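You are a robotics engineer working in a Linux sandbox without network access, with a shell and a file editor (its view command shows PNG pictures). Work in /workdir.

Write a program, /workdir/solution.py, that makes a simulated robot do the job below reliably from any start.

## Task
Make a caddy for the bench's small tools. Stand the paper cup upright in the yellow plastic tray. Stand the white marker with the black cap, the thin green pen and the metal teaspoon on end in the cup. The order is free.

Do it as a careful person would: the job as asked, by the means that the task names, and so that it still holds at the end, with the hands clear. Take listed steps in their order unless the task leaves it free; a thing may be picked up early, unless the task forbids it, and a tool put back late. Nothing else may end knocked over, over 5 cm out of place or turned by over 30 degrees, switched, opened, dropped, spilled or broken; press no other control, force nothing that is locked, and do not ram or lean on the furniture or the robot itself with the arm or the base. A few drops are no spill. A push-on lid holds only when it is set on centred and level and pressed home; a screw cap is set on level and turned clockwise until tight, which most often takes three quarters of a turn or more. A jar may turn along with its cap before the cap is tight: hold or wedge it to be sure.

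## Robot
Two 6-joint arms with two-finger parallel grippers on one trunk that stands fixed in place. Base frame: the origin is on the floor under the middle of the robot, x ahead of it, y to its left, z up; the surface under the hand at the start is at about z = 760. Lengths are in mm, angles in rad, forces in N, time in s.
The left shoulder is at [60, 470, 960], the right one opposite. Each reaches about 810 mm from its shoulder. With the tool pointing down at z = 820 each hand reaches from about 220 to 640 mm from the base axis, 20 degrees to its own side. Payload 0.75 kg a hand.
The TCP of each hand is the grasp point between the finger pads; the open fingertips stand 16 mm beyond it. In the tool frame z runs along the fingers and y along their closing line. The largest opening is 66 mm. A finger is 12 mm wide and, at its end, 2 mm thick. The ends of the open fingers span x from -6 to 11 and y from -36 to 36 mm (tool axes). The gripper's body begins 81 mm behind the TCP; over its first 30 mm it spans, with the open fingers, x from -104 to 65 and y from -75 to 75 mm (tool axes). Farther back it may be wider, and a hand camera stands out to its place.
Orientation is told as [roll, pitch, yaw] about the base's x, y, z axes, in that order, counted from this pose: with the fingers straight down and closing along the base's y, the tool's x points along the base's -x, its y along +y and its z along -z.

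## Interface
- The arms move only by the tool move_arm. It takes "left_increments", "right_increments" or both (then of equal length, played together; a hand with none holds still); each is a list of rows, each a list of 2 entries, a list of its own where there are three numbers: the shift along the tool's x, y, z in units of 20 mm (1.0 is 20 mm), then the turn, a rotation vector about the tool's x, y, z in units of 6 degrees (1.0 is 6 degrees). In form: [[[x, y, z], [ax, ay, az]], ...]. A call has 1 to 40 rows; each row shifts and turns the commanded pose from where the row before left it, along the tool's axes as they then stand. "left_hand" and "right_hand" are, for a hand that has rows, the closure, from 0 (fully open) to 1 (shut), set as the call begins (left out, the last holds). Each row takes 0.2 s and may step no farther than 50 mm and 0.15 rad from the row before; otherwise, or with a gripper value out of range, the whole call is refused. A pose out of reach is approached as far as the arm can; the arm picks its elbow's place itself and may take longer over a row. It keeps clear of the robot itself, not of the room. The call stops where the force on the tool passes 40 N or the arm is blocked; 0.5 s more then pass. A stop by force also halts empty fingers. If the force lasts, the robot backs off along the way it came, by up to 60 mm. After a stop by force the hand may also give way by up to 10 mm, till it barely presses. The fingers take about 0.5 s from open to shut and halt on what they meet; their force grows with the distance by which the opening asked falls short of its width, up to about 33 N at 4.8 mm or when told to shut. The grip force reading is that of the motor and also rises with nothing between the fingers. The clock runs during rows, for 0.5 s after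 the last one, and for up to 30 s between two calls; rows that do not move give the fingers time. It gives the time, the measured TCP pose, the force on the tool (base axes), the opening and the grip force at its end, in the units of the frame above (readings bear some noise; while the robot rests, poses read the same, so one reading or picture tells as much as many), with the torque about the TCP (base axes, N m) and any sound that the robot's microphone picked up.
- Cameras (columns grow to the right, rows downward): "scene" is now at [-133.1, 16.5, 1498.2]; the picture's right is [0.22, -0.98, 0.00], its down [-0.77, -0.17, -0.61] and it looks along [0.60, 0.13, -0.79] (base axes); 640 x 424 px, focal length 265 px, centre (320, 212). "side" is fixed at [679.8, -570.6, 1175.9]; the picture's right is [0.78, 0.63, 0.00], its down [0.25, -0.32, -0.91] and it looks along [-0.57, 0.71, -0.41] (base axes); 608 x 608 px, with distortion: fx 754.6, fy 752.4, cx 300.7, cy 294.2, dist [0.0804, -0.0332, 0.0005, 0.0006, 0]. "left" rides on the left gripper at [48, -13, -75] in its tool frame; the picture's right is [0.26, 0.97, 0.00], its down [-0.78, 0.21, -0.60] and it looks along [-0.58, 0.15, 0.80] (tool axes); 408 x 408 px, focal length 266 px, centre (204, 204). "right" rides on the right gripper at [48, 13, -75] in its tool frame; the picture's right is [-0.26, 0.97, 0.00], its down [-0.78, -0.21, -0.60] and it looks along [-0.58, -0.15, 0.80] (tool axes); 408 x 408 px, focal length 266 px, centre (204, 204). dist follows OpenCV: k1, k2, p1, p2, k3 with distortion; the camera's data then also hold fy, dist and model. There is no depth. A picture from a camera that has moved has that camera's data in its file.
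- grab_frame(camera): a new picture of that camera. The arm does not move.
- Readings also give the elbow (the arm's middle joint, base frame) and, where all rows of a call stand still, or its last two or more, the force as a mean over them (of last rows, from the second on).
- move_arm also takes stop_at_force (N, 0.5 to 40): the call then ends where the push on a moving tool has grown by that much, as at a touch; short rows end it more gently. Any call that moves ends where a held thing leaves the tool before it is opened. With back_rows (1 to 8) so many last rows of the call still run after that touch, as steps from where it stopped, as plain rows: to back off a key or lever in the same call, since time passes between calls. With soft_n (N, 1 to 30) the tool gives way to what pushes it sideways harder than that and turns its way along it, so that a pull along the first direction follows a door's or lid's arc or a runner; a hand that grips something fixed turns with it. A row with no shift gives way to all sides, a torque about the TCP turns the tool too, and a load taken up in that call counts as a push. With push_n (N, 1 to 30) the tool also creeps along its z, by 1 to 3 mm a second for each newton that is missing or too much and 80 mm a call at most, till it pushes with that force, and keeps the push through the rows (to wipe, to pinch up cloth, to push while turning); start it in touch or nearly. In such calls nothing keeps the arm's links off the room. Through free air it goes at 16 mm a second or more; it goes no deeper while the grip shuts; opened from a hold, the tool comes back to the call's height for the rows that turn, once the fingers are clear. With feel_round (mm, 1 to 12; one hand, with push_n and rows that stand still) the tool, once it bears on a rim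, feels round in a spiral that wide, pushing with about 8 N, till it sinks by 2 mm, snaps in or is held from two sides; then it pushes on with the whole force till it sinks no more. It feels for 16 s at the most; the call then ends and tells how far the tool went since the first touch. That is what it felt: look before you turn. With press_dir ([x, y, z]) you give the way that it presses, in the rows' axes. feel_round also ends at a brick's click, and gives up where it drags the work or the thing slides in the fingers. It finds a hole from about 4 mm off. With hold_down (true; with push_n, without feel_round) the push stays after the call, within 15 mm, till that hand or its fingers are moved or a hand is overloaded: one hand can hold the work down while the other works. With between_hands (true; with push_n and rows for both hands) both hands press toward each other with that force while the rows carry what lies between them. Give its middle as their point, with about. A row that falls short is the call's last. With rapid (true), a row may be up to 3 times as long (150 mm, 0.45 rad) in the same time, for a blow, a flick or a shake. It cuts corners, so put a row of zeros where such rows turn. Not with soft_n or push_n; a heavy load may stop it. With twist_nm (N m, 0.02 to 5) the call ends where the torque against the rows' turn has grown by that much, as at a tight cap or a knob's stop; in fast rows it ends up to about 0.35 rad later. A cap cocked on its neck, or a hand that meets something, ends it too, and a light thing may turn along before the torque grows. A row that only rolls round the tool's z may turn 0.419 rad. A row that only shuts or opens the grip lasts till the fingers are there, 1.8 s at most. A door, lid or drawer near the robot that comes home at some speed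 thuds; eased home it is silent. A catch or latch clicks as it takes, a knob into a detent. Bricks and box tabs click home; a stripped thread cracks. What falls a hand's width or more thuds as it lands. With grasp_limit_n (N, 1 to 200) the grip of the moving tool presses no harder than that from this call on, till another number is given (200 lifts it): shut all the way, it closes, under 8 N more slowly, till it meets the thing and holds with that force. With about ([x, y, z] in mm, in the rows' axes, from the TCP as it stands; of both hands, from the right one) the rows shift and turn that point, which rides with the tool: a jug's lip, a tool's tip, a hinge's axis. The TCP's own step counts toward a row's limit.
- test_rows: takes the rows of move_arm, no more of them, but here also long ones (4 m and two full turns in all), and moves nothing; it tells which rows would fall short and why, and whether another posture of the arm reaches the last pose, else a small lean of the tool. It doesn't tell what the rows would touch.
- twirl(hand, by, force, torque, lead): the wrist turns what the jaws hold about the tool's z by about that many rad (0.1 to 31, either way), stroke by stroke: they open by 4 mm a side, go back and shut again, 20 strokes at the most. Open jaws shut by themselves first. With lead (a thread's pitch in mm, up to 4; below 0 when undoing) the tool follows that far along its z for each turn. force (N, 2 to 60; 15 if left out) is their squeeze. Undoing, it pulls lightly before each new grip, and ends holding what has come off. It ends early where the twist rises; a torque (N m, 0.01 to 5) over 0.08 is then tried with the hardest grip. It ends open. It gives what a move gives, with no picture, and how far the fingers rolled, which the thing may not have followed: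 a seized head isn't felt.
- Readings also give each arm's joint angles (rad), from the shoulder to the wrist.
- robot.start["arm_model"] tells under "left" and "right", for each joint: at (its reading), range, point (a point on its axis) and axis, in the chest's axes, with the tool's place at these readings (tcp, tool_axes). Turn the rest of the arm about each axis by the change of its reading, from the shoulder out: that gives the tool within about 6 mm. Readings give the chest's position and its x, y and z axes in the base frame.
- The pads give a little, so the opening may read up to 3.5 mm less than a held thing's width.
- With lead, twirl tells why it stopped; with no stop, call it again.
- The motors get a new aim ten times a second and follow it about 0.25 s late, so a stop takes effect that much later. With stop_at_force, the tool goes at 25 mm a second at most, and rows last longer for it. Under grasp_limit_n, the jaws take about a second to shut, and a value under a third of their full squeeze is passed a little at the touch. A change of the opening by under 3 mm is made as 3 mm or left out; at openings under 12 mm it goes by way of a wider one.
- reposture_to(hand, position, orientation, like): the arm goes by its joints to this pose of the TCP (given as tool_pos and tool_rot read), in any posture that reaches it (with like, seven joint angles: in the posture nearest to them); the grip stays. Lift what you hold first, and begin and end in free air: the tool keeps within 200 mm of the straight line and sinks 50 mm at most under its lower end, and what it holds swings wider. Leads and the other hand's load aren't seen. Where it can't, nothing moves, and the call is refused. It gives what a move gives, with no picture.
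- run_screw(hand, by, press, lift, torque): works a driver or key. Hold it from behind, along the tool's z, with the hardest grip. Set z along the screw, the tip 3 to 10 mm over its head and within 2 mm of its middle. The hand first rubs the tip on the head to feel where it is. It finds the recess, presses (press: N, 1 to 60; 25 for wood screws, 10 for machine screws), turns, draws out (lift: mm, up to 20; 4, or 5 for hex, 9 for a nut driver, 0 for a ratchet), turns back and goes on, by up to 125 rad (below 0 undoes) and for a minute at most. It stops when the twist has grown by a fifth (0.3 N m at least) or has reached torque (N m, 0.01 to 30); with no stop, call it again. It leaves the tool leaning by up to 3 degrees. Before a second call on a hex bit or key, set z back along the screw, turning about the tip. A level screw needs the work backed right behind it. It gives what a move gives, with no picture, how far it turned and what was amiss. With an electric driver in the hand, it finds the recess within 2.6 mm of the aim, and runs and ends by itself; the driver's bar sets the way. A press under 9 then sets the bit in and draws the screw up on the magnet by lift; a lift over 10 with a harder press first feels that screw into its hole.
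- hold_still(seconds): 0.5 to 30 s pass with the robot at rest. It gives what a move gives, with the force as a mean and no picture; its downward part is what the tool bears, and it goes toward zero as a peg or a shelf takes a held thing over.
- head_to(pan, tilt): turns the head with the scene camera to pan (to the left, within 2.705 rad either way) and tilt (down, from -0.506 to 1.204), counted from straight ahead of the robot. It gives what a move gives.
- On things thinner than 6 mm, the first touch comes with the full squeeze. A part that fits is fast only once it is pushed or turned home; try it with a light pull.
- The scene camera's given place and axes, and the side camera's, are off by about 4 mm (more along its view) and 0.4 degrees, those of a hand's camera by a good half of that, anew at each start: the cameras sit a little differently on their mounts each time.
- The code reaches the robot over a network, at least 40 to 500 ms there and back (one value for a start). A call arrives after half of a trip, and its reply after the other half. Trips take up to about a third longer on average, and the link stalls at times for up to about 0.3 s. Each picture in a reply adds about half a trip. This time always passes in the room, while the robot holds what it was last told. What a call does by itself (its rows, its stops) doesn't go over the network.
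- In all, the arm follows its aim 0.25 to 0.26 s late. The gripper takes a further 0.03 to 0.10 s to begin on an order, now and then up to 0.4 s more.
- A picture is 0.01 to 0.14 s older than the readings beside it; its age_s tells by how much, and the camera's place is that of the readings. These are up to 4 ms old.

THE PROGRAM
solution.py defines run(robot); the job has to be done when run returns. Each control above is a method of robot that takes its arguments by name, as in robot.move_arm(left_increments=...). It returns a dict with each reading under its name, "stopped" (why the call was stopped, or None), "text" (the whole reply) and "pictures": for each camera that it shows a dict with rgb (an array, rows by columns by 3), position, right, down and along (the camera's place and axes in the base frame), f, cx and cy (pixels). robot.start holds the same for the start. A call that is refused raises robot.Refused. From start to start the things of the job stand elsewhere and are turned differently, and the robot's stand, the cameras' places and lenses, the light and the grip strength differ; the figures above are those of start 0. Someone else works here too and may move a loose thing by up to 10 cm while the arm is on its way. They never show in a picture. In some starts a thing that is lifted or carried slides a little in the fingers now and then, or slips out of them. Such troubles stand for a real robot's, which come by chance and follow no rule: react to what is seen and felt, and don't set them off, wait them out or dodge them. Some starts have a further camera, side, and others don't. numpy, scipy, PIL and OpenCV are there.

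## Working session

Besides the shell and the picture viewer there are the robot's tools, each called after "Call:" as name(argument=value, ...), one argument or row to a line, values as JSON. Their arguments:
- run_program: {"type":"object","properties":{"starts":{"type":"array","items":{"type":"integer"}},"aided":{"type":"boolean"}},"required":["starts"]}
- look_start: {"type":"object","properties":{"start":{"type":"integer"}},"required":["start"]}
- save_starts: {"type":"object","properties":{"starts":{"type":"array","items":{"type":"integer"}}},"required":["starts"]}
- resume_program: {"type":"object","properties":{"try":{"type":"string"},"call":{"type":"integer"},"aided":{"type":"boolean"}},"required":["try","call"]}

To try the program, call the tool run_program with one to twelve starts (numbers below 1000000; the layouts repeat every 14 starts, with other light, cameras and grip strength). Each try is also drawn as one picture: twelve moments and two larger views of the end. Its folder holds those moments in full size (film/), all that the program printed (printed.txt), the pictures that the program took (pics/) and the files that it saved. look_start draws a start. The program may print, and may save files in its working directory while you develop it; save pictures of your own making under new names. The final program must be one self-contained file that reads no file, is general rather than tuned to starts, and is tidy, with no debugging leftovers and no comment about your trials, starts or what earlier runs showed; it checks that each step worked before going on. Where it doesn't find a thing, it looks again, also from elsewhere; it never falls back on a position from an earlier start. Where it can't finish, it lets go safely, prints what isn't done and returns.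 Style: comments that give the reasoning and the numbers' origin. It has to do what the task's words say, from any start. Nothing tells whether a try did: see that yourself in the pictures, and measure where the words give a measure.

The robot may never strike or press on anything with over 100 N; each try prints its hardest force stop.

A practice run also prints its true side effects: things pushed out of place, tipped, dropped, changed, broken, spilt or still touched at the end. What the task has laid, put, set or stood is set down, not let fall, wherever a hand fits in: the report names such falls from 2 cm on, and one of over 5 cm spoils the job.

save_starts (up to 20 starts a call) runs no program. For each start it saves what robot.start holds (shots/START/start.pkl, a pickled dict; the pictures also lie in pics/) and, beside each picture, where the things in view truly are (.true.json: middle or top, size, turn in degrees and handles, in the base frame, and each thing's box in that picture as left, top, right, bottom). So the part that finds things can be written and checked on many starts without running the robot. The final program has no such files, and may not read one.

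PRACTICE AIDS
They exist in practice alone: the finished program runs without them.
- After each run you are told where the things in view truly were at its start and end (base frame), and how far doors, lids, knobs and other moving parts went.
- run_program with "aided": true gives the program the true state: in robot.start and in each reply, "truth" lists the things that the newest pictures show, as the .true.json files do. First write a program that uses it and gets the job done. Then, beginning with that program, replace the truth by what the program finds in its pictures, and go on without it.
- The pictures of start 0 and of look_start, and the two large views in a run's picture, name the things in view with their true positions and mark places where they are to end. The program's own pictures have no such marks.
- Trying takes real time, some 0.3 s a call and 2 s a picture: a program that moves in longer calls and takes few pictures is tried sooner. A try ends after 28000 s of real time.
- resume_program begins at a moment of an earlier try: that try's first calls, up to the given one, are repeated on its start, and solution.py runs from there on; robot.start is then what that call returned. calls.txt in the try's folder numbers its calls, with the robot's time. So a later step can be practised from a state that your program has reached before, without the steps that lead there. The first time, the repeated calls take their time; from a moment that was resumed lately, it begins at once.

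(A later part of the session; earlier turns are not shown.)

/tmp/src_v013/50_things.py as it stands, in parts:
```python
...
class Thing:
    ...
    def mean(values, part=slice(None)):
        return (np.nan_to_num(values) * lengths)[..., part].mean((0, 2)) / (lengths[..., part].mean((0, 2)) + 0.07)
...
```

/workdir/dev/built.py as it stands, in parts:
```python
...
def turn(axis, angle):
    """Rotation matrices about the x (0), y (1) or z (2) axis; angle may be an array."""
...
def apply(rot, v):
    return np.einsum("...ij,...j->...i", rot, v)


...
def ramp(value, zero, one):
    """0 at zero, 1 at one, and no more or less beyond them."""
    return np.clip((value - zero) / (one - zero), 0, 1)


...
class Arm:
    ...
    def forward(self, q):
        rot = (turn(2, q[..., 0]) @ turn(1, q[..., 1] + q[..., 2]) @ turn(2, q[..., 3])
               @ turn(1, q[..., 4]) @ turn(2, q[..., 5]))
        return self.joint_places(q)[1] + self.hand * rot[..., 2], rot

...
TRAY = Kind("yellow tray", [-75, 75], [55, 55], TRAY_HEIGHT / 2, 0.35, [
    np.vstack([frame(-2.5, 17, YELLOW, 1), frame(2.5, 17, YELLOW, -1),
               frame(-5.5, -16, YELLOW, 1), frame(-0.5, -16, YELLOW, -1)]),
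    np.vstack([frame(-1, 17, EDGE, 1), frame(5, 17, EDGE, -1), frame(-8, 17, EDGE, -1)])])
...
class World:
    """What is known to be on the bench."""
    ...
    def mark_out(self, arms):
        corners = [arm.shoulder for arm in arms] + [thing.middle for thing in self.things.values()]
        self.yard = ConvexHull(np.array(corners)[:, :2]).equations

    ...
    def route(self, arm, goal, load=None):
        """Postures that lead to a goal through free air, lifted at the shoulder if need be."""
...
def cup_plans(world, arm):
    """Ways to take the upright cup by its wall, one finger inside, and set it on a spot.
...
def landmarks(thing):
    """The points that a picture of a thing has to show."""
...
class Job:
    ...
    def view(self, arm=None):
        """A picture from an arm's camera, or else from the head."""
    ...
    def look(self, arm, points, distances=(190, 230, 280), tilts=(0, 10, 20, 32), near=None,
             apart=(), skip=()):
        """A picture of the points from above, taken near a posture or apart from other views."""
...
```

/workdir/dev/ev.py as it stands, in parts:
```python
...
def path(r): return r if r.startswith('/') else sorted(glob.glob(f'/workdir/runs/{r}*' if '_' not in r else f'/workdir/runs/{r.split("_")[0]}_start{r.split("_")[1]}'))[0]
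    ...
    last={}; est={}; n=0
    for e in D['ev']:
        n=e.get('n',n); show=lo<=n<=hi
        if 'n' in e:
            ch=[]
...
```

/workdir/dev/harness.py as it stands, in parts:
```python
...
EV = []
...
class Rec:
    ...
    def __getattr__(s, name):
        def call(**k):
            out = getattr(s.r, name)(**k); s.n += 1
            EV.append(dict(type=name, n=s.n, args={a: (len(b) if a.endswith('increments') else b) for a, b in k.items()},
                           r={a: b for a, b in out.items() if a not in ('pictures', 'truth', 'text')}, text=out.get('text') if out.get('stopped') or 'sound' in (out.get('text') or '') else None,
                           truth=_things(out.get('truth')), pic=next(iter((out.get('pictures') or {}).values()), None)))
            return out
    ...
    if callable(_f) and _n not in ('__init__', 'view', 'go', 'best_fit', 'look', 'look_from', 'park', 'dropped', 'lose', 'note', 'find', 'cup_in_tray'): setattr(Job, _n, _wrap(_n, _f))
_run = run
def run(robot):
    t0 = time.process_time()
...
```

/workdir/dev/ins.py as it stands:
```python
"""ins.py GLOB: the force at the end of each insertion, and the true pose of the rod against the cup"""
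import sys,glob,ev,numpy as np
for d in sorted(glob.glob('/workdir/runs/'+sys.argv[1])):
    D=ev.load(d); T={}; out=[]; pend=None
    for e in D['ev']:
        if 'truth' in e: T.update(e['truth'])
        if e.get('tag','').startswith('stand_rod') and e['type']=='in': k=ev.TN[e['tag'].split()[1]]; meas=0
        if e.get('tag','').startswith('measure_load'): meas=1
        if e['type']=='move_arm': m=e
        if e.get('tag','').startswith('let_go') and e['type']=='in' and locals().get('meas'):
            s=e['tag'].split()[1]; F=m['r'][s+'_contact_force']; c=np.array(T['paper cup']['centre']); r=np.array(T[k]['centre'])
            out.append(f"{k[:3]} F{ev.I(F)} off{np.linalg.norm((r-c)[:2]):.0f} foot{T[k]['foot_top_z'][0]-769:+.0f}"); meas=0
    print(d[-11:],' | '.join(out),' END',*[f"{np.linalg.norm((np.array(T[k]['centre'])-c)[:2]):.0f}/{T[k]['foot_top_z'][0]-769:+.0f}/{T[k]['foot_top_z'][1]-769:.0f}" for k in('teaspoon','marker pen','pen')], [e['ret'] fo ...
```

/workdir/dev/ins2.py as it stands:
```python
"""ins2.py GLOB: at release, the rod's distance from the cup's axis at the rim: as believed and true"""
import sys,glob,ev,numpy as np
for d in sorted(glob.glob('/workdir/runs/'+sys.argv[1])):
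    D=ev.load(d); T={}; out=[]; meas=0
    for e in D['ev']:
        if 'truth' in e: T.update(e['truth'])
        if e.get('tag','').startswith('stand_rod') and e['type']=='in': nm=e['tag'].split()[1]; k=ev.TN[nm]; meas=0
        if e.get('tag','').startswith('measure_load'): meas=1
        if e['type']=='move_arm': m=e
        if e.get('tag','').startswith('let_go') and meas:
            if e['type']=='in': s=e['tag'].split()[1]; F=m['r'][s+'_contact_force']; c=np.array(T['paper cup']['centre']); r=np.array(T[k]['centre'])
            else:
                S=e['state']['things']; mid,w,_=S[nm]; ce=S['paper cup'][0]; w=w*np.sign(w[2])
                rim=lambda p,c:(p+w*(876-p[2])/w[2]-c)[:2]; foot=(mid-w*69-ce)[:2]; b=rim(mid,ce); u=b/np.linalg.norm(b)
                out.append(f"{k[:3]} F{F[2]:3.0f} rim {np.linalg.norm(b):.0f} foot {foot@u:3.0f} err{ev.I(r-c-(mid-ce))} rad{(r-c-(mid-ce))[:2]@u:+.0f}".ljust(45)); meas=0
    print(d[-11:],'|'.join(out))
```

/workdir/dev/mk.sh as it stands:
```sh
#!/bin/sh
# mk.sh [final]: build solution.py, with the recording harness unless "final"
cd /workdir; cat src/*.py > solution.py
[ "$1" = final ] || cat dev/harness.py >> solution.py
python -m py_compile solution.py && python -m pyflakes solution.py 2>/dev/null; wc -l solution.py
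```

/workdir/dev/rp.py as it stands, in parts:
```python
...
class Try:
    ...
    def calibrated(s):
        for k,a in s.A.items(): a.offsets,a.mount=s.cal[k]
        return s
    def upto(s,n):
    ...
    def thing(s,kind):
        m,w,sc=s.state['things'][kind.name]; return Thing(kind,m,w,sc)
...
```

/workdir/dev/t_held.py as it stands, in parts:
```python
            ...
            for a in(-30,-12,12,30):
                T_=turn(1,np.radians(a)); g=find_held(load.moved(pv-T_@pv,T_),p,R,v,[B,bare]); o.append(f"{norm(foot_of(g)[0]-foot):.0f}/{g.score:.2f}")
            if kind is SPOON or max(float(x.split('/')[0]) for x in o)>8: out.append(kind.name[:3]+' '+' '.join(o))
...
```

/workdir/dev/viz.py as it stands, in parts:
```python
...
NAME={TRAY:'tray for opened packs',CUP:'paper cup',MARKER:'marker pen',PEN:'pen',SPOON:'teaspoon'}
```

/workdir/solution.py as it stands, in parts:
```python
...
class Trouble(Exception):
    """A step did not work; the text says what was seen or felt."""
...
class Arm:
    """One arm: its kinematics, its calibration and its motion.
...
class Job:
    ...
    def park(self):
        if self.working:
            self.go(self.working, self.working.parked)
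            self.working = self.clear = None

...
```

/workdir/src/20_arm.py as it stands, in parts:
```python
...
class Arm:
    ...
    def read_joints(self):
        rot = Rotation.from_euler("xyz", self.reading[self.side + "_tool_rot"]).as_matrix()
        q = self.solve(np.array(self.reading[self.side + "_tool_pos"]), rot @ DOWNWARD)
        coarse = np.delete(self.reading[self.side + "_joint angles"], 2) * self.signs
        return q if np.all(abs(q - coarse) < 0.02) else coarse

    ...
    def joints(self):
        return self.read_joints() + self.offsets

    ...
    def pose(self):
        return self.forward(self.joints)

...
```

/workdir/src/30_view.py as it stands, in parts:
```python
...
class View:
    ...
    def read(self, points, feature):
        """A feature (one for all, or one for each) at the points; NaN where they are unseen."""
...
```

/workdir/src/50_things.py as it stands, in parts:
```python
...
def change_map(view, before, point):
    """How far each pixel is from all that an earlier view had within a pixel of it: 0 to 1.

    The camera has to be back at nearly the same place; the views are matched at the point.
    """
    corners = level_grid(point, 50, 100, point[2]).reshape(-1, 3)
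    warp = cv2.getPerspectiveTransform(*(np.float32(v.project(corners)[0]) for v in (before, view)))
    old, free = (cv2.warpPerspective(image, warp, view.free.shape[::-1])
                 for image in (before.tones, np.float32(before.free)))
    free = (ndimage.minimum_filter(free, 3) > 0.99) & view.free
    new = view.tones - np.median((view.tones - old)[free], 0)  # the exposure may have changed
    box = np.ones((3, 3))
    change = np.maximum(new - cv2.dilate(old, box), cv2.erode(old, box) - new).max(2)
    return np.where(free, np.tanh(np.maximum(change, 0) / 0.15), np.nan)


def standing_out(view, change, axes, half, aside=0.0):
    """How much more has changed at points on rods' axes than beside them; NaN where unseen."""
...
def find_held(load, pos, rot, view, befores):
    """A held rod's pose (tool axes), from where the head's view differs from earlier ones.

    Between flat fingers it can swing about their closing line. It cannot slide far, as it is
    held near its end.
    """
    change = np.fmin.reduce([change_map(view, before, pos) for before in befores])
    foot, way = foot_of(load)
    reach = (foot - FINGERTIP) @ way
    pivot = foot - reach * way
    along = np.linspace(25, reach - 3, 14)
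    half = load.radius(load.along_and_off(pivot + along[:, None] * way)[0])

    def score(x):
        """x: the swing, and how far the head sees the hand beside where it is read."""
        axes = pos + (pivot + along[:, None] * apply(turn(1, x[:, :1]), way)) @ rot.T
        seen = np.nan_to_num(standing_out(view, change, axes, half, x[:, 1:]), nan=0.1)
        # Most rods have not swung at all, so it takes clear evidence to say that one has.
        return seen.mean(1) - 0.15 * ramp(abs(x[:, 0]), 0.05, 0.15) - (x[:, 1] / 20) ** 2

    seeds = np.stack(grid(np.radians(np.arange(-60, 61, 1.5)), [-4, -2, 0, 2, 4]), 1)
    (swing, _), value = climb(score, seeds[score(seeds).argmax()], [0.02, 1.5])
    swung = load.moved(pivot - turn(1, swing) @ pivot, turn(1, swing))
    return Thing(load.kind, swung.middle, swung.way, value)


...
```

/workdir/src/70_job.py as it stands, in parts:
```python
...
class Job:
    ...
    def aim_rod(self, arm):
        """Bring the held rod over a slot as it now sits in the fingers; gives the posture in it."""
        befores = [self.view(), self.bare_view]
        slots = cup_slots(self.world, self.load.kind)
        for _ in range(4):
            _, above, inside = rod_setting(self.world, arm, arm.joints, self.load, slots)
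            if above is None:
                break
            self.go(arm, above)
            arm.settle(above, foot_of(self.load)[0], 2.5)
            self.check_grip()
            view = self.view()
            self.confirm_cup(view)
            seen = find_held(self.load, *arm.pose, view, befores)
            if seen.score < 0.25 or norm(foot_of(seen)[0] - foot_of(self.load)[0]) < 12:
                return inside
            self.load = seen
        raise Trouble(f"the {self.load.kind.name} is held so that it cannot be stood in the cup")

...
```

```bash
cd /workdir; python - <<'E'
p='src/50_things.py'; s=open(p).read()
s=s.replace('''    """How far each pixel is from all that an earlier view had within a pixel of it: 0 to 1.

    The camera has to be back at nearly the same place; the views are matched at the point.
    """''','''    """How much each pixel differs from an earlier view of that camera: 0 to 1.

    A hand comes back to within some mm only. The views are matched at the point's height, and
    what is nearer or farther is allowed to have shifted by a pixel.
    """''').replace("    box = np.ones((3, 3))\n","    box = np.ones((3, 3) if view.owner else (1, 1))\n")
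s=s.replace('''        axes = pos + (pivot + along[:, None] * apply(turn(1, x[:, :1]), way)) @ rot.T
        seen = np.nan_to_num(standing_out(view, change, axes, half, x[:, 1:]), nan=0.1)
        # Most rods have not swung at all, so it takes clear evidence to say that one has.
        return seen.mean(1) - 0.15 * ramp(abs(x[:, 0]), 0.05, 0.15) - (x[:, 1] / 20) ** 2
''','''        ways = apply(turn(1, x[:, :1]), way)
        axes = pos + (pivot + along[:, None] * ways) @ rot.T
        seen = np.nan_to_num(standing_out(view, change, axes, half, x[:, 1:]), nan=0.1)
        # It takes clear evidence to say that a rod has swung, and none swings up into the hand.
        return (np.average(seen, 1, half) - 0.1 * ramp(abs(x[:, 0]), 0.05, 0.15)
                - (ways[:, 0, 2] < -0.1) - (x[:, 1] / 20) ** 2)
''').replace("np.arange(-60, 61, 1.5)","np.arange(-75, 76, 1.5)")
open(p,'w').write(s)
E
cd dev; sed -i 's/T_=turn(1,np.radians(a)); g=/T_=turn(1,np.radians(a)); \n                if (T_@way)[2]<-0.08: continue\n                g=/' t_held.py; python t_held.py '01[234]' -s;  python t_held.py '01[234]' | sed 's/true [^g]*got//g; s/ -0,//g' | cut -c1-60
```

```text
/012_start3 tea 3/0.71 2/0.71 3/0.70
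/012_start7 tea 1/0.52 0/0.51
/013_start0 tea 2/0.42 1/0.43
013_start10 tea 68/0.10 29/0.10
/013_start5 tea 5/0.43 5/0.43 5/0.42
/013_start6 tea 10/0.52 10/0.53 | mar 5/0.66 1/0.65 13/0.63
/013_start8 tea 1/0.64 4/0.64 | mar 10/0.49 10/0.49
/013_start9 tea 4/0.26 15/0.26 | tea 7/0.53 20/0.57
014_start11 tea 1/0.36 1/0.36
014_start12 tea 8/0.37 8/0.37
014_start13 tea 3/0.54 4/0.55 4/0.56 | pen 8/0.76 11/0.78 9/0.70
014_start15 tea 4/0.41 3/0.41 | tea 5/0.54 17/0.59
014_start16 tea 2/0.47 0/0.48
/014_start4 tea 2/0.45 2/0.46 | tea 1/0.44 1/0.42
/012_start3 tea90   +1 s0.81 | mar128   +2 s0.68 | pen207   
/012_start7 tea85   -0 s0.60 | mar118   -0 s0.90 | pen147   
/013_start0 tea93   +0 s0.54 | mar135   -2 s0.80 | pen168   
013_start10 tea132   -0 s0.13 | mar173   +0 s0.73 | pen208  
/013_start5 tea92   +2 s0.53 | mar159   -1 s0.85 | pen191   
/013_start6 tea98   -1 s0.60 | mar137   -2 s0.70 | pen168   
/013_start8 tea99   -2 s0.74 | mar133   -3 s0.59 | mar135   
/013_start9 tea86   -2 s0.36 | tea88   +3 s0.62 | mar123   -
014_start11 tea131   -0 s0.46 | mar169   -2 s0.73 | pen234  
014_start12 tea98   -3 s0.46 | mar138   -0 s0.66 | pen170   
014_start13 tea90   -2 s0.65 | mar134   +3 s0.83 | pen167   
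014_start15 tea121   +1 s0.50 | tea123   +3 s0.65 | mar154  
014_start16 tea99   +0 s0.59 | mar139   +2 s0.81 | pen170   
/014_start4 tea86   +0 s0.56 | tea89   +0 s0.53 | mar131   +
```

```bash
cd /workdir; sed -i 's/seen.score < 0.25 or/seen.score < 0.2 or/' src/70_job.py; sh dev/mk.sh
```

```text
1801 solution.py
```

Call:
run_program(
  starts=[21,23,24,25,28],
  aided=true,
)

```text
start 21: the program ran to its end; ended at 131 s after 43 calls; force stops 0; side effects: none; picture: runs/015_start21/film.png
truly, at the start (base frame, mm): paper cup middle [351.0, 117.0, 816.0], turned 97.0 degrees; tester tray top [380.0, 250.0, 764.0], turned -90.0 degrees; marker pen middle [319.0, 468.0, 769.0], turned -4.0 degrees; paper cup top [351.0, 117.0, 765.0], turned 97.0 degrees; pen middle [353.0, 521.0, 765.0], turned 6.0 degrees; teaspoon middle [245.0, 82.0, 767.0], turned -115.0 degrees; tray for opened packs middle [380.0, 250.0, 777.0], turned -90.0 degrees; sponge middle [520.0, 80.0, 776.0]; microfibre cloth middle [529.0, -149.0, 773.0], its own corners [[539.0, -80.0, 763.0], [608.0, -176.0, 774.0], [535.0, -263.0, 778.0], [415.0, -102.0, 763.0]], 56% lying open; tasting dish middle [520.0, 300.0, 775.0], turned -90.0 degrees; tasting dish middle [520.0, 200.0, 775.0], turned -90.0 degrees; stock card middle [520.0, 490.0, 760.0], turned -87.0 degrees; ink pad middle [650.0, 420.0, 768.0], turned -90.0 degrees; rubber stamp middle [650.0, 555.0, 799.0], turned -90.0 degrees; relish carton front flap middle [772.0, 115.0, 909.0], turned to -0.0 degrees (shut 0.0, open 150.0)
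truly, at the end (base frame, mm): paper cup middle [351.0, 117.0, 816.0], turned 97.0 degrees; tester tray top [380.0, 250.0, 764.0], turned -90.0 degrees; marker pen middle [319.0, 468.0, 769.0], turned -4.0 degrees; paper cup top [351.0, 117.0, 765.0], turned 97.0 degrees; pen middle [353.0, 521.0, 765.0], turned 6.0 degrees; teaspoon middle [245.0, 82.0, 767.0], turned -115.0 degrees; tray for opened packs middle [380.0, 250.0, 777.0], turned -90.0 degrees
truly, parts that move: relish carton front flap turns from 0 (shut) to 150 (open) degrees: -0 at the start, -0 to -0 on the way, -0 at the end; clear key slides from 0 (shut) to 3 (open) mm: -0 at the start, -0 to -0 on the way, -0 at the end; print key slides from 0 (shut) to 3 (open) mm: -0 at the start, -0 to -0 on the way, -0 at the end; relish carton back flap turns from 0 (shut) to 150 (open) degrees: -0 at the start, -0 to -0 on the way, -0 at the end; label printer hood turns from 0 (shut) to 100 (open) degrees: -0 at the start, -0 to -0 on the way, -0 at the end
.py", line 3914, in _ureduce
    r = func(a, **kwargs)
    result = _quantile(arr,
                       quantiles=q,
    ...<2 lines>...
                       out=out,
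                       weights=wgt)
    slices_having_nans = np.isnan(arr[-1, ...])
                                  ~~~^^^^^^^^^
IndexError: index -1 is out of bounds for axis 0 with size 0

cpu 18

start 23: the program ran to its end; ended at 492 s after 196 calls; force stops 0; side effects: none; picture: runs/015_start23/film.png
truly, at the start (base frame, mm): paper cup middle [425.0, -35.0, 816.0], turned 15.0 degrees; tester tray top [394.0, 223.0, 764.0], turned -110.0 degrees; marker pen middle [396.0, 412.0, 769.0], turned 3.0 degrees; paper cup top [425.0, -35.0, 765.0], turned 15.0 degrees; pen middle [334.0, 479.0, 765.0], turned 18.0 degrees; teaspoon middle [290.0, -1.0, 767.0], turned 116.0 degrees; sponge middle [570.0, 30.0, 776.0]; tray for opened packs middle [394.0, 223.0, 777.0], turned -110.0 degrees; tasting dish middle [570.0, 150.0, 775.0], turned -90.0 degrees; stock card middle [570.0, 440.0, 760.0], turned -87.0 degrees; microfibre cloth middle [579.0, -199.0, 773.0], its own corners [[589.0, -130.0, 763.0], [658.0, -226.0, 774.0], [585.0, -313.0, 778.0], [465.0, -152.0, 763.0]], 56% lying open; tasting dish middle [570.0, 250.0, 775.0], turned -90.0 degrees; rubber stamp middle [700.0, 505.0, 799.0], turned -90.0 degrees; ink pad middle [700.0, 370.0, 768.0], turned -90.0 degrees
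truly, at the end (base frame, mm): paper cup middle [393.0, 223.0, 820.0], turned 131.0 degrees; tester tray top [394.0, 223.0, 764.0], turned -110.0 degrees; marker pen middle [393.0, 211.0, 834.0], turned -111.0 degrees; paper cup top [393.0, 223.0, 769.0], turned 131.0 degrees; pen middle [421.0, 235.0, 839.0], turned 61.0 degrees; teaspoon middle [383.0, 198.0, 836.0], turned 58.0 degrees
truly, parts that move: relish carton front flap turns from 0 (shut) to 150 (open) degrees: -0 at the start, -0 to -0 on the way, -0 at the end; clear key slides from 0 (shut) to 3 (open) mm: -0 at the start, -0 to -0 on the way, -0 at the end; print key slides from 0 (shut) to 3 (open) mm: -0 at the start, -0 to -0 on the way, -0 at the end; spray bottle trigger turns from 0 (shut) to 20 (open) degrees: -0 at the start, -0 to -0 on the way, -0 at the end; right stock cupboard door turns from 0 (shut) to 108 (open) degrees: 0 at the start, 0 to 0 on the way, 0 at the end; left stock cupboard door turns from 0 (shut) to 108 (open) degrees: 0 at the start, 0 to 0 on the way, 0 at the end; check scale tare button slides from 0 (shut) to 2 (open) mm: -0 at the start, -0 to -0 on the way, -0 at the end
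cpu 26

start 24: the program ran to its end; ended at 288 s after 147 calls; force stops 0; side effects: none; picture: runs/015_start24/film.png
truly, at the start (base frame, mm): paper cup middle [665.0, 493.0, 816.0], turned -125.0 degrees; tester tray top [587.0, 587.0, 764.0], turned -45.0 degrees; marker pen middle [529.0, 759.0, 769.0], turned -135.0 degrees; paper cup top [665.0, 493.0, 765.0], turned -125.0 degrees; pen middle [460.0, 627.0, 765.0], turned 85.0 degrees; teaspoon middle [675.0, 295.0, 767.0], turned -42.0 degrees; tray for opened packs middle [587.0, 587.0, 777.0], turned -45.0 degrees
truly, at the end (base frame, mm): paper cup middle [597.0, 580.0, 820.0], turned -154.0 degrees; tester tray top [587.0, 587.0, 764.0], turned -45.0 degrees; marker pen middle [589.0, 568.0, 833.0], turned -82.0 degrees; paper cup top [597.0, 580.0, 769.0], turned -154.0 degrees; pen middle [610.0, 572.0, 832.0], turned -77.0 degrees; teaspoon middle [604.0, 560.0, 835.0], turned 96.0 degrees
truly, parts that move: relish carton front flap turns from 0 (shut) to 150 (open) degrees: -0 at the start, -0 to -0 on the way, -0 at the end; right stock cupboard door turns from 0 (shut) to 108 (open) degrees: 0 at the start, 0 to 0 on the way, 0 at the end; check scale tare button slides from 0 (shut) to 2 (open) mm: -0 at the start, -0 to -0 on the way, -0 at the end; clear key slides from 0 (shut) to 3 (open) mm: -0 at the start, -0 to -0 on the way, -0 at the end; power switch slides from 0 (shut) to 10 (open) mm: 10 at the start, 10 to 10 on the way, 10 at the end; left stock cupboard door turns from 0 (shut) to 108 (open) degrees: 0 at the start, 0 to 0 on the way, 0 at the end
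cpu 18

start 25: the program ran to its end; ended at 408 s after 178 calls; force stops 0; side effects: none; picture: runs/015_start25/film.png
truly, at the start (base frame, mm): paper cup middle [386.0, 60.0, 816.0], turned -98.0 degrees; tester tray top [375.0, 213.0, 764.0], turned -179.0 degrees; marker pen middle [422.0, 395.0, 769.0], turned -96.0 degrees; paper cup top [386.0, 60.0, 765.0], turned -98.0 degrees; pen middle [361.0, 504.0, 765.0], turned 95.0 degrees; teaspoon middle [287.0, -32.0, 767.0], turned -83.0 degrees; tray for opened packs middle [375.0, 213.0, 777.0], turned -179.0 degrees; sponge middle [520.0, 80.0, 776.0]; tasting dish middle [520.0, 200.0, 775.0], turned -90.0 degrees; microfibre cloth middle [529.0, -149.0, 773.0], its own corners [[539.0, -80.0, 763.0], [608.0, -176.0, 774.0], [535.0, -263.0, 778.0], [415.0, -102.0, 763.0]], 56% lying open; tasting dish middle [520.0, 300.0, 775.0], turned -90.0 degrees; stock card middle [520.0, 490.0, 760.0], turned -87.0 degrees
truly, at the end (base frame, mm): paper cup middle [376.0, 218.0, 820.0], turned -31.0 degrees; tester tray top [375.0, 213.0, 764.0], turned -179.0 degrees; marker pen middle [387.0, 205.0, 833.0], turned 174.0 degrees; paper cup top [376.0, 218.0, 769.0], turned -31.0 degrees; pen middle [355.0, 204.0, 841.0], turned 66.0 degrees; teaspoon middle [382.0, 238.0, 835.0], turned -133.0 degrees
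truly, parts that move: clear key slides from 0 (shut) to 3 (open) mm: -0 at the start, -0 to -0 on the way, -0 at the end; print key slides from 0 (shut) to 3 (open) mm: -0 at the start, -0 to -0 on the way, -0 at the end; relish carton front flap turns from 0 (shut) to 150 (open) degrees: -0 at the start, -0 to -0 on the way, -0 at the end; relish carton back flap turns from 0 (shut) to 150 (open) degrees: -0 at the start, -0 to -0 on the way, -0 at the end; label printer hood turns from 0 (shut) to 100 (open) degrees: -0 at the start, -0 to -0 on the way, -0 at the end; spray bottle trigger turns from 0 (shut) to 20 (open) degrees: -0 at the start, -0 to -0 on the way, -0 at the end; right stock cupboard door turns from 0 (shut) to 108 (open) degrees: 0 at the start, 0 to 0 on the way, 0 at the end; check scale tare button slides from 0 (shut) to 2 (open) mm: -0 at the start, -0 to -0 on the way, -0 at the end
the paper cup has been moved
cpu 27

start 28: the program ran to its end; ended at 408 s after 187 calls; force stops 0; side effects: none; picture: runs/015_start28/film.png
truly, at the start (base frame, mm): paper cup middle [390.0, -163.0, 816.0], turned 26.0 degrees; tester tray top [380.0, 50.0, 764.0], turned -90.0 degrees; marker pen middle [370.0, 143.0, 769.0], turned -4.0 degrees; paper cup top [390.0, -163.0, 765.0], turned 26.0 degrees; pen middle [305.0, 258.0, 765.0], turned 42.0 degrees; teaspoon middle [251.0, -58.0, 767.0], turned -89.0 degrees; tray for opened packs middle [380.0, 50.0, 777.0], turned -90.0 degrees; tasting dish middle [520.0, 100.0, 775.0], turned -90.0 degrees; sponge middle [520.0, -120.0, 776.0]; tasting dish middle [520.0, 0.0, 775.0], turned -90.0 degrees; stock card middle [520.0, 290.0, 760.0], turned -87.0 degrees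; ink pad middle [650.0, 220.0, 768.0], turned -90.0 degrees; microfibre cloth middle [529.0, -349.0, 773.0], its own corners [[539.0, -280.0, 763.0], [608.0, -376.0, 774.0], [535.0, -463.0, 778.0], [415.0, -302.0, 763.0]], 56% lying open; rubber stamp middle [650.0, 355.0, 799.0], turned -90.0 degrees; relish carton front flap middle [772.0, -85.0, 909.0], turned to -0.0 degrees (shut 0.0, open 150.0)
truly, at the end (base frame, mm): paper cup middle [377.0, 49.0, 820.0], turned 33.0 degrees; tester tray top [380.0, 50.0, 764.0], turned -90.0 degrees; marker pen middle [379.0, 26.0, 836.0], turned 66.0 degrees; paper cup top [377.0, 49.0, 769.0], turned 33.0 degrees; pen middle [397.0, 70.0, 839.0], turned 29.0 degrees; teaspoon middle [360.0, 61.0, 835.0], turned -32.0 degrees; mint dip lid middle [537.0, 842.0, 858.0], turned -58.0 degrees; mint dip jar middle [537.0, 842.0, 814.0], turned -58.0 degrees
truly, parts that move: relish carton front flap turns from 0 (shut) to 150 (open) degrees: -0 at the start, -0 to -0 on the way, -0 at the end; spray bottle trigger turns from 0 (shut) to 20 (open) degrees: -0 at the start, -0 to -0 on the way, -0 at the end; check scale tare button slides from 0 (shut) to 2 (open) mm: -0 at the start, -0 to -0 on the way, -0 at the end; clear key slides from 0 (shut) to 3 (open) mm: -0 at the start, -0 to -0 on the way, -0 at the end
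cpu 26
```

```bash
cd /workdir/dev; python ev.py 015_21 30 99 -v -p | cut -c1-170; python - <<'E'
import sys; sys.path.insert(0,'/workdir/dev')
from rp import *
t=Try('015_21').calibrated(); e=[e for e in t.ev if e.get('pic')][-1]; print(e['n'],e['args'],e['pic']['position'],e['pic'].get('age_s'))
cv2.imwrite('/workdir/v/a.png',np.asarray(e['pic']['rgb'])[...,::-1])
try: t.view(e['n'])
except Exception:
    import traceback; print(traceback.format_exc()[:900])
for a in t.A.values(): print(a.side,a.joints.round(2).tolist(),a.pose[0],a.opening)
E
for s in 23 24 25 28; do python ev.py 015_$s | grep 'inspect_rod\|judge_cup\|TROUBLE' | cut -c1-200; done; python ins2.py '015_start2[3458]'
```

```text
30 r t81 (243,47,1026) op 65.9 F0.1 
31 PIC right
32 r t88 (332,51,999) op 65.9 F0.0 
33 PIC right
34 r t93 (368,122,988) op 65.9 F0.0 
35 PIC right
36 r t96 (86,67,974) op 65.9 F0.1 
37 PIC right
38 r t99 (256,25,1033) op 65.9 F0.1 
39 PIC right
  >> take_stock  yellow (376,246,778) e(-4,-4,0) t0 s0.37; paper  (346,115,816) e(-5,-2,0) t90 s0.49; pen (350,517,765) e(-3,-4,0) t0 s0.65; marker (316,465,769) e(-3,-3,
  << take_stock  paper  (346,115,816) e(-5,-2,0) t90 s0.46; pen (350,517,765) e(-3,-4,0) t0 s0.78; marker (315,465,769) e(-4,-3,0) t0 s0.38; teaspo (241,80,767) e(-4,-2,0
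  << get_bearings  [17, 19]
  >> move_cup 
  << plan paper cup cost 2.4 left op 36.0
40 r t123 (222,-690,1060) op 65.9 F0.0 
41 r t125 (189,-697,1030) op 65.9 F0.1 
42 l t130 (34,264,863) op 65.9 F0.0 
43 PIC left
43 {'camera': 'left'} [ 24. 258. 953.] 0.023
Traceback (most recent call last):
  File "<stdin>", line 5, in <module>
  File "/workdir/dev/rp.py", line 22, in view
    s.upto(n); e=s.last; v=View(e['pic'],list(s.A.values()),s.A.get(e['args']['camera']))
                           ~~~~^^^^^^^^^^^^^^^^^^^^^^^^^^^^^^^^^^^^^^^^^^^^^^^^^^^^^^^^^^
  File "/workdir/dev/built.py", line 368, in __init__
    self.free = self.robot_mask(arms) == 0
                ~~~~~~~~~~~~~~~^^^^^^
  File "/workdir/dev/built.py", line 431, in robot_mask
    black = (value < 0.4 * np.percentile(value[grown == 0], 80)).astype(np.uint8)
                           ~~~~~~~~~~~~~^^^^^^^^^^^^^^^^^^^^^^^

left [-2.27, -0.07, 2.58, 0.68, 1.03, 1.22] [ 34. 271. 861.] 65.9
right [-1.04, -0.36, 2.04, -0.0, 1.46, -0.52] [ 185. -686. 1030.] 65.9
  << judge_cup  yellow (394,225,778) e(0,2,0) t0 s0.40; paper  (394,222,820) e(1,0,0) t90 s0.57; 
  << judge_cup  yellow (393,223,778) e(-1,0,0) t0 s0.50; paper  (392,223,820) e(-1,1,0) t90 s0.68; 
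  << judge_cup  yellow (392,223,778) e(-2,0,0) t0 s0.50; paper  (392,224,820) e(-1,2,0) t90 s0.66; 
  << inspect_rod teaspoon teaspo (386,204,833) e(-2,8,-3) t66 s0.41; 
  << judge_cup  yellow (393,222,778) e(-1,-1,0) t0 s0.43; paper  (392,224,820) e(-1,2,0) t90 s0.53; teaspo (386,203,833) e(-2,7,-3) t66 s0.41; 
  << judge_cup  yellow (394,223,778) e(0,0,0) t0 s0.44; paper  (393,224,820) e(0,2,0) t90 s0.48; teaspo (387,204,833) e(-1,8,-3) t66 s0.41; 
  << inspect_rod marker marker (401,196,835) e(-2,-13,1) t80 s0.56; 
  << judge_cup  yellow (394,224,778) e(0,1,0) t0 s0.42; paper  (395,225,820) e(2,3,0) t90 s0.38; marker (403,197,835) e(10,-14,1) t80 s0.56; teaspo (388,205,833) e(5,7,-3) t66 s0.41; 
  << inspect_rod pen pen (410,204,835) e(-11,-31,-4) t69 s0.58; 
  >> judge_cup  paper  (583,586,820) e(-11,4,0) t90 s0.00;
  << judge_cup  yellow (582,588,778) e(-5,1,0) t0 s0.45; paper  (591,583,820) e(-3,1,0) t90 s0.60; 
  << judge_cup  yellow (582,588,778) e(-5,1,0) t0 s0.47; paper  (593,584,820) e(-1,2,0) t90 s0.52; 
  << inspect_rod teaspoon teaspo (611,556,837) e(8,-7,2) t75 s0.51; 
  << judge_cup  yellow (582,588,778) e(-5,1,0) t0 s0.45; paper  (592,581,820) e(-5,1,0) t90 s0.50; teaspo (610,553,837) e(7,-7,2) t75 s0.51; 
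  << inspect_rod marker marker (597,551,836) e(8,-17,3) t81 s0.47; 
  << judge_cup  yellow (584,590,778) e(-3,3,0) t0 s0.46; paper  (592,581,820) e(-5,1,0) t90 s0.48; marker (597,550,836) e(8,-18,3) t81 s0.47; teaspo (610,553,837) e(7,-7,2) t75 s0.51; 
  << inspect_rod pen pen (606,573,832) e(-4,1,0) t63 s0.61; 
   TROUBLE confirm paper cup the paper cup has been moved
   TROUBLE reach_for paper cup the paper cup has been moved
   TROUBLE move_cup  the paper cup has been moved
  >> judge_cup  paper  (375,217,820) e(-1,-1,0) t90 s0.00;
  << judge_cup  yellow (377,215,778) e(2,2,0) t0 s0.61; paper  (377,220,820) e(1,2,0) t90 s0.61; 
  << judge_cup  yellow (376,215,778) e(1,2,0) t0 s0.59; paper  (377,220,820) e(1,2,0) t90 s0.52; 
  << inspect_rod teaspoon teaspo (390,244,836) e(13,7,2) t72 s0.41; 
  << judge_cup  yellow (377,215,778) e(2,2,0) t0 s0.60; paper  (376,220,820) e(0,2,0) t90 s0.45; teaspo (389,245,836) e(5,9,2) t72 s0.41; 
  << inspect_rod marker marker (406,215,836) e(19,8,3) t81 s0.44; 
  << judge_cup  yellow (376,213,778) e(1,0,0) t0 s0.58; paper  (377,221,820) e(1,3,0) t90 s0.45; marker (407,216,836) e(20,11,3) t81 s0.44; teaspo (390,246,836) e(8,8,2) t72 s0.41; 
  << inspect_rod pen pen (356,208,837) e(0,3,-4) t72 s0.48; 
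  >> judge_cup  paper  (375,53,820) e(-2,4,0) t90 s0.00;
  << judge_cup  yellow (378,53,778) e(-2,3,0) t0 s0.47; paper  (375,51,820) e(-2,2,0) t90 s0.52; 
  << judge_cup  yellow (378,53,778) e(-2,3,0) t0 s0.48; paper  (377,50,820) e(0,1,0) t90 s0.45; 
  << inspect_rod teaspoon teaspo (361,76,835) e(-17,8,1) t72 s0.47; 
  << judge_cup  yellow (377,52,778) e(-3,2,0) t0 s0.54; paper  (378,52,820) e(1,3,0) t90 s0.53; teaspo (361,77,835) e(-17,9,1) t72 s0.47; 
  << judge_cup  yellow (378,52,778) e(-2,2,0) t0 s0.55; paper  (379,53,820) e(2,4,0) t90 s0.49; teaspo (362,78,835) e(-14,7,0) t72 s0.47; 
  << inspect_rod marker marker (382,30,834) e(1,2,-2) t76 s0.44; 
  << judge_cup  yellow (379,52,778) e(-1,2,0) t0 s0.56; paper  (378,53,820) e(1,4,0) t90 s0.43; marker (382,31,834) e(3,5,-2) t76 s0.44; teaspo (361,79,835) e(1,19,0) t72 s0.47; 
  << inspect_rod pen pen (349,72,839) e(-48,2,0) t80 s0.51; 
015_start23 
015_start24 
015_start25 
015_start28 
```

View /workdir/v/a.png

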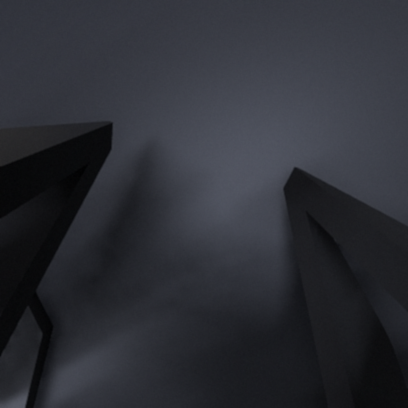

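```bash
cd /workdir/dev; python - <<'E'
from rp import *
np.set_printoptions(precision=2)
t=Try('015_21')
for e in t.ev:
    if e.get('type') in('move_arm','reposture_to') and (e['n']<24 or e['n']>39):
        s='left' if 'left_increments' in e['args'] or e['args'].get('hand')=='left' else 'right'
        if s=='left': print(e['n'],e['args'].get('left_increments'),e['r']['t'],e['r']['left_tool_pos'],e['r']['left_joint angles'],e['r']['stopped'],(e['text'] or '')[-200:])
t.calibrated(); t.upto(41)
w=World(); 
for k in NAME:
    if k.name in t.state['things']: w.things[k]=t.thing(k)
w.mark_out(list(t.A.values())); arm=t.A['left']
j=Job.__new__(Job); j.world=w
j.look_from=lambda arm,q:q
from built import landmarks
plan=min(cup_plans(w,arm),key=lambda p:p.cost)
q=j.look(arm,landmarks(w.things[TRAY]),skip=(TRAY,)); print('goal',q,arm.forward(q)[0],'from',arm.joints)
print(w.route(arm,q)[::3])
E
grep -n "^4[0-3]" ../runs/015_start21/calls.txt | cut -c1-300
```

```text
1 None 0.9 [326.7, 354.2, 993.7] [0.41, -0.192, 0.0, 2.005, 0.0, 1.337, 0.407] None 
2 16 4.8 [185.2, 687.8, 1031.1] [-1.051, -0.353, 0.0, 2.026, 0.002, 1.464, -0.529] None 
6 25 20.3 [343.8, 635.1, 992.6] [-0.682, -0.079, 0.0, 1.913, 0.267, 1.321, -3.004] None 
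8 14 24.3 [285.9, 337.2, 994.3] [0.452, -0.262, 0.0, 2.077, 0.105, 1.377, -0.421] None 
10 26 30.6 [267.4, 211.7, 959.0] [0.922, -0.382, 0.0, 2.468, -0.122, 0.368, 2.875] None 
12 10 33.8 [421.4, 193.0, 945.2] [0.693, 0.487, 0.0, 1.271, -0.091, 1.552, 3.016] None 
14 22 39.3 [434.3, 576.8, 974.8] [-0.387, 0.571, 0.0, 1.175, 0.241, 2.051, -0.056] None 
16 33 47.1 [239.5, 27.0, 1026.0] [1.475, 0.564, 0.0, 1.07, -0.771, 1.789, -1.984] None 
18 10 50.2 [152.1, 173.9, 981.0] [1.805, -0.333, 0.0, 2.56, -1.354, 0.946, -1.22] None 
20 40 56.8 [198.3, 485.3, 903.9] [0.267, -0.464, 0.0, 2.608, -0.276, 1.229, -0.529] None 
21 13 60.1 [229.5, 417.9, 963.6] [-0.22, -0.401, 0.0, 2.403, 0.459, 1.468, -0.211] None 
23 23 66.1 [367.3, 442.1, 1071.8] [0.314, -0.346, 0.0, 1.944, -0.361, 1.309, -0.675] None 
42 30 130.5 [34.1, 264.0, 862.9] [2.274, -0.072, 0.0, 2.58, -0.726, 1.028, -1.164] None 
goal [-0.35  0.29  1.83 -0.5   1.28 -0.35] [365.82 260.11 898.17] from [-0.31 -0.34  1.94  0.32  1.31  0.73]
[[-0.31 -0.29  1.93  0.26  1.31  0.65]
 [-0.32 -0.16  1.91  0.09  1.3   0.42]
 [-0.33 -0.02  1.89 -0.09  1.29  0.19]
 [-0.34  0.11  1.86 -0.26  1.28 -0.05]
 [-0.35  0.25  1.84 -0.44  1.28 -0.28]]
40:40 122.7 s move_arm
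41:41 124.7 s move_arm
42:42 130.5 s move_arm
43:43 130.8 s grab_frame
```

```bash
cd /workdir; python - <<'E'
p='dev/harness.py'; s=open(p).read()
s=s.replace("text=out.get('text') if out.get('stopped') or 'sound' in (out.get('text') or '') else None,","text=out.get('text') if out.get('stopped') or 'sound' in (out.get('text') or '') else None, tail=(out.get('text') or '').split('head pan')[-1], rows=k.get('left_increments') or k.get('right_increments'),")
s=s.replace("_run = run\n","""_play = Arm.play
def _p(self, aims, **k):
    EV.append(dict(type='play', side=self.side, start=self.aim.copy(), aims=np.array(aims)))
    return _play(self, aims, **k)
Arm.play = _p
_run = run
""")
open(p,'w').write(s)
for f in ('ev.py',):
    s=open('dev/'+f).read()
    s=s.replace("    for e in D['ev']:\n        n=e.get","    for e in D['ev']:\n        if e['type']=='play': continue\n        n=e.get")
    open('dev/'+f,'w').write(s)
E
sh dev/mk.sh; cat >> solution.py <<'E'
_sv = Job.survey
def _s(self, arm):
    _sv(self, arm); self.park(); raise Trouble('dev stop')
Job.survey = _s
E
```

```text
1806 solution.py
```

Call:
run_program(
  starts=[21],
  aided=true,
)

```text
start 21: the program ran to its end; ended at 66 s after 23 calls; force stops 0; side effects: none; picture: runs/016_start21/film.png
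truly, at the start (base frame, mm): paper cup middle [351.0, 117.0, 816.0], turned 97.0 degrees; tester tray top [380.0, 250.0, 764.0], turned -90.0 degrees; marker pen middle [319.0, 468.0, 769.0], turned -4.0 degrees; paper cup top [351.0, 117.0, 765.0], turned 97.0 degrees; pen middle [353.0, 521.0, 765.0], turned 6.0 degrees; teaspoon middle [245.0, 82.0, 767.0], turned -115.0 degrees; tray for opened packs middle [380.0, 250.0, 777.0], turned -90.0 degrees; sponge middle [520.0, 80.0, 776.0]; microfibre cloth middle [529.0, -149.0, 773.0], its own corners [[539.0, -80.0, 763.0], [608.0, -176.0, 774.0], [535.0, -263.0, 778.0], [415.0, -102.0, 763.0]], 56% lying open; tasting dish middle [520.0, 300.0, 775.0], turned -90.0 degrees; tasting dish middle [520.0, 200.0, 775.0], turned -90.0 degrees; stock card middle [520.0, 490.0, 760.0], turned -87.0 degrees; ink pad middle [650.0, 420.0, 768.0], turned -90.0 degrees; rubber stamp middle [650.0, 555.0, 799.0], turned -90.0 degrees; relish carton front flap middle [772.0, 115.0, 909.0], turned to -0.0 degrees (shut 0.0, open 150.0)
truly, at the end (base frame, mm): paper cup middle [351.0, 117.0, 816.0], turned 97.0 degrees; tester tray top [380.0, 250.0, 764.0], turned -90.0 degrees; marker pen middle [319.0, 468.0, 769.0], turned -4.0 degrees; paper cup top [351.0, 117.0, 765.0], turned 97.0 degrees; pen middle [353.0, 521.0, 765.0], turned 6.0 degrees; teaspoon middle [245.0, 82.0, 767.0], turned -115.0 degrees; stock card middle [520.0, 490.0, 760.0], turned -87.0 degrees; tray for opened packs middle [380.0, 250.0, 777.0], turned -90.0 degrees; tasting dish middle [520.0, 300.0, 775.0], turned -90.0 degrees; ink pad middle [650.0, 420.0, 768.0], turned -90.0 degrees; tasting dish middle [520.0, 200.0, 775.0], turned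 -90.0 degrees; rubber stamp middle [650.0, 555.0, 799.0], turned -90.0 degrees
truly, parts that move: relish carton front flap turns from 0 (shut) to 150 (open) degrees: -0 at the start, -0 to -0 on the way, -0 at the end; clear key slides from 0 (shut) to 3 (open) mm: -0 at the start, -0 to -0 on the way, -0 at the end; print key slides from 0 (shut) to 3 (open) mm: -0 at the start, -0 to -0 on the way, -0 at the end; relish carton back flap turns from 0 (shut) to 150 (open) degrees: -0 at the start, -0 to -0 on the way, -0 at the end; label printer hood turns from 0 (shut) to 100 (open) degrees: -0 at the start, -0 to -0 on the way, -0 at the end
dev stop
Not done: the paper cup was not seen in its place.
Not done: the teaspoon was not seen in its place.
Not done: the marker was not seen in its place.
Not done: the pen was not seen in its place.
cpu 3
```

```bash
cd /workdir/dev; python - <<'E'
from rp import *
np.set_printoptions(precision=2)
t=Try('016_21'); arm=t.A['left']
for e in t.ev:
    if e['type']=='play' and e['side']=='left': pl=e
    if e['type']=='move_arm' and 'left_increments' in e['args']:
        arm.reading=e['r']; print(e['n'],len(e['rows']),len(pl['aims']),'aim',pl['aims'][-1],'got',arm.read_joints(),e['tail'].split('\n',1)[-1][:400] if '\n' in e['tail'] else '')
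E
```

```text
2 16 16 aim [ 1.05 -0.38  2.04 -0.    1.46  0.53] got [ 1.05 -0.35  2.03 -0.    1.46  0.53] 
6 25 25 aim [ 0.68 -0.08  1.9  -0.27  1.32  3.  ] got [ 0.69 -0.08  1.91 -0.27  1.32  3.01] 
8 14 14 aim [-0.46 -0.29  2.08 -0.11  1.38  0.41] got [-0.45 -0.26  2.08 -0.11  1.37  0.42] 
10 26 26 aim [-0.93 -0.41  2.47  0.14  0.36 -2.91] got [-0.93 -0.38  2.47  0.13  0.37 -2.89] 
12 11 10 aim [-0.69  0.49  1.25  0.09  1.56 -3.02] got [-0.69  0.49  1.26  0.09  1.56 -3.02] 
14 22 22 aim [ 0.39  0.57  1.17 -0.24  2.05  0.06] got [ 0.39  0.57  1.18 -0.24  2.05  0.05] 
16 33 33 aim [-1.48  0.52  1.06  0.78  1.79  1.99] got [-1.48  0.57  1.07  0.77  1.79  1.98] 
18 10 10 aim [-1.8  -0.35  2.56  1.37  0.94  1.21] got [-1.81 -0.33  2.56  1.36  0.94  1.21] 
20 40 52 aim [ 1.35 -0.61  2.66 -0.86  1.53 -0.17] got [-0.26 -0.46  2.61  0.27  1.22  0.54] 
21 13 52 aim [ 1.35 -0.61  2.66 -0.86  1.53 -0.17] got [ 0.23 -0.41  2.41 -0.46  1.46  0.22] 
23 22 10 aim [ 1.06 -0.35  2.02  0.01  1.53  0.53] got [-0.31 -0.35  1.95  0.37  1.38  0.67] 
```

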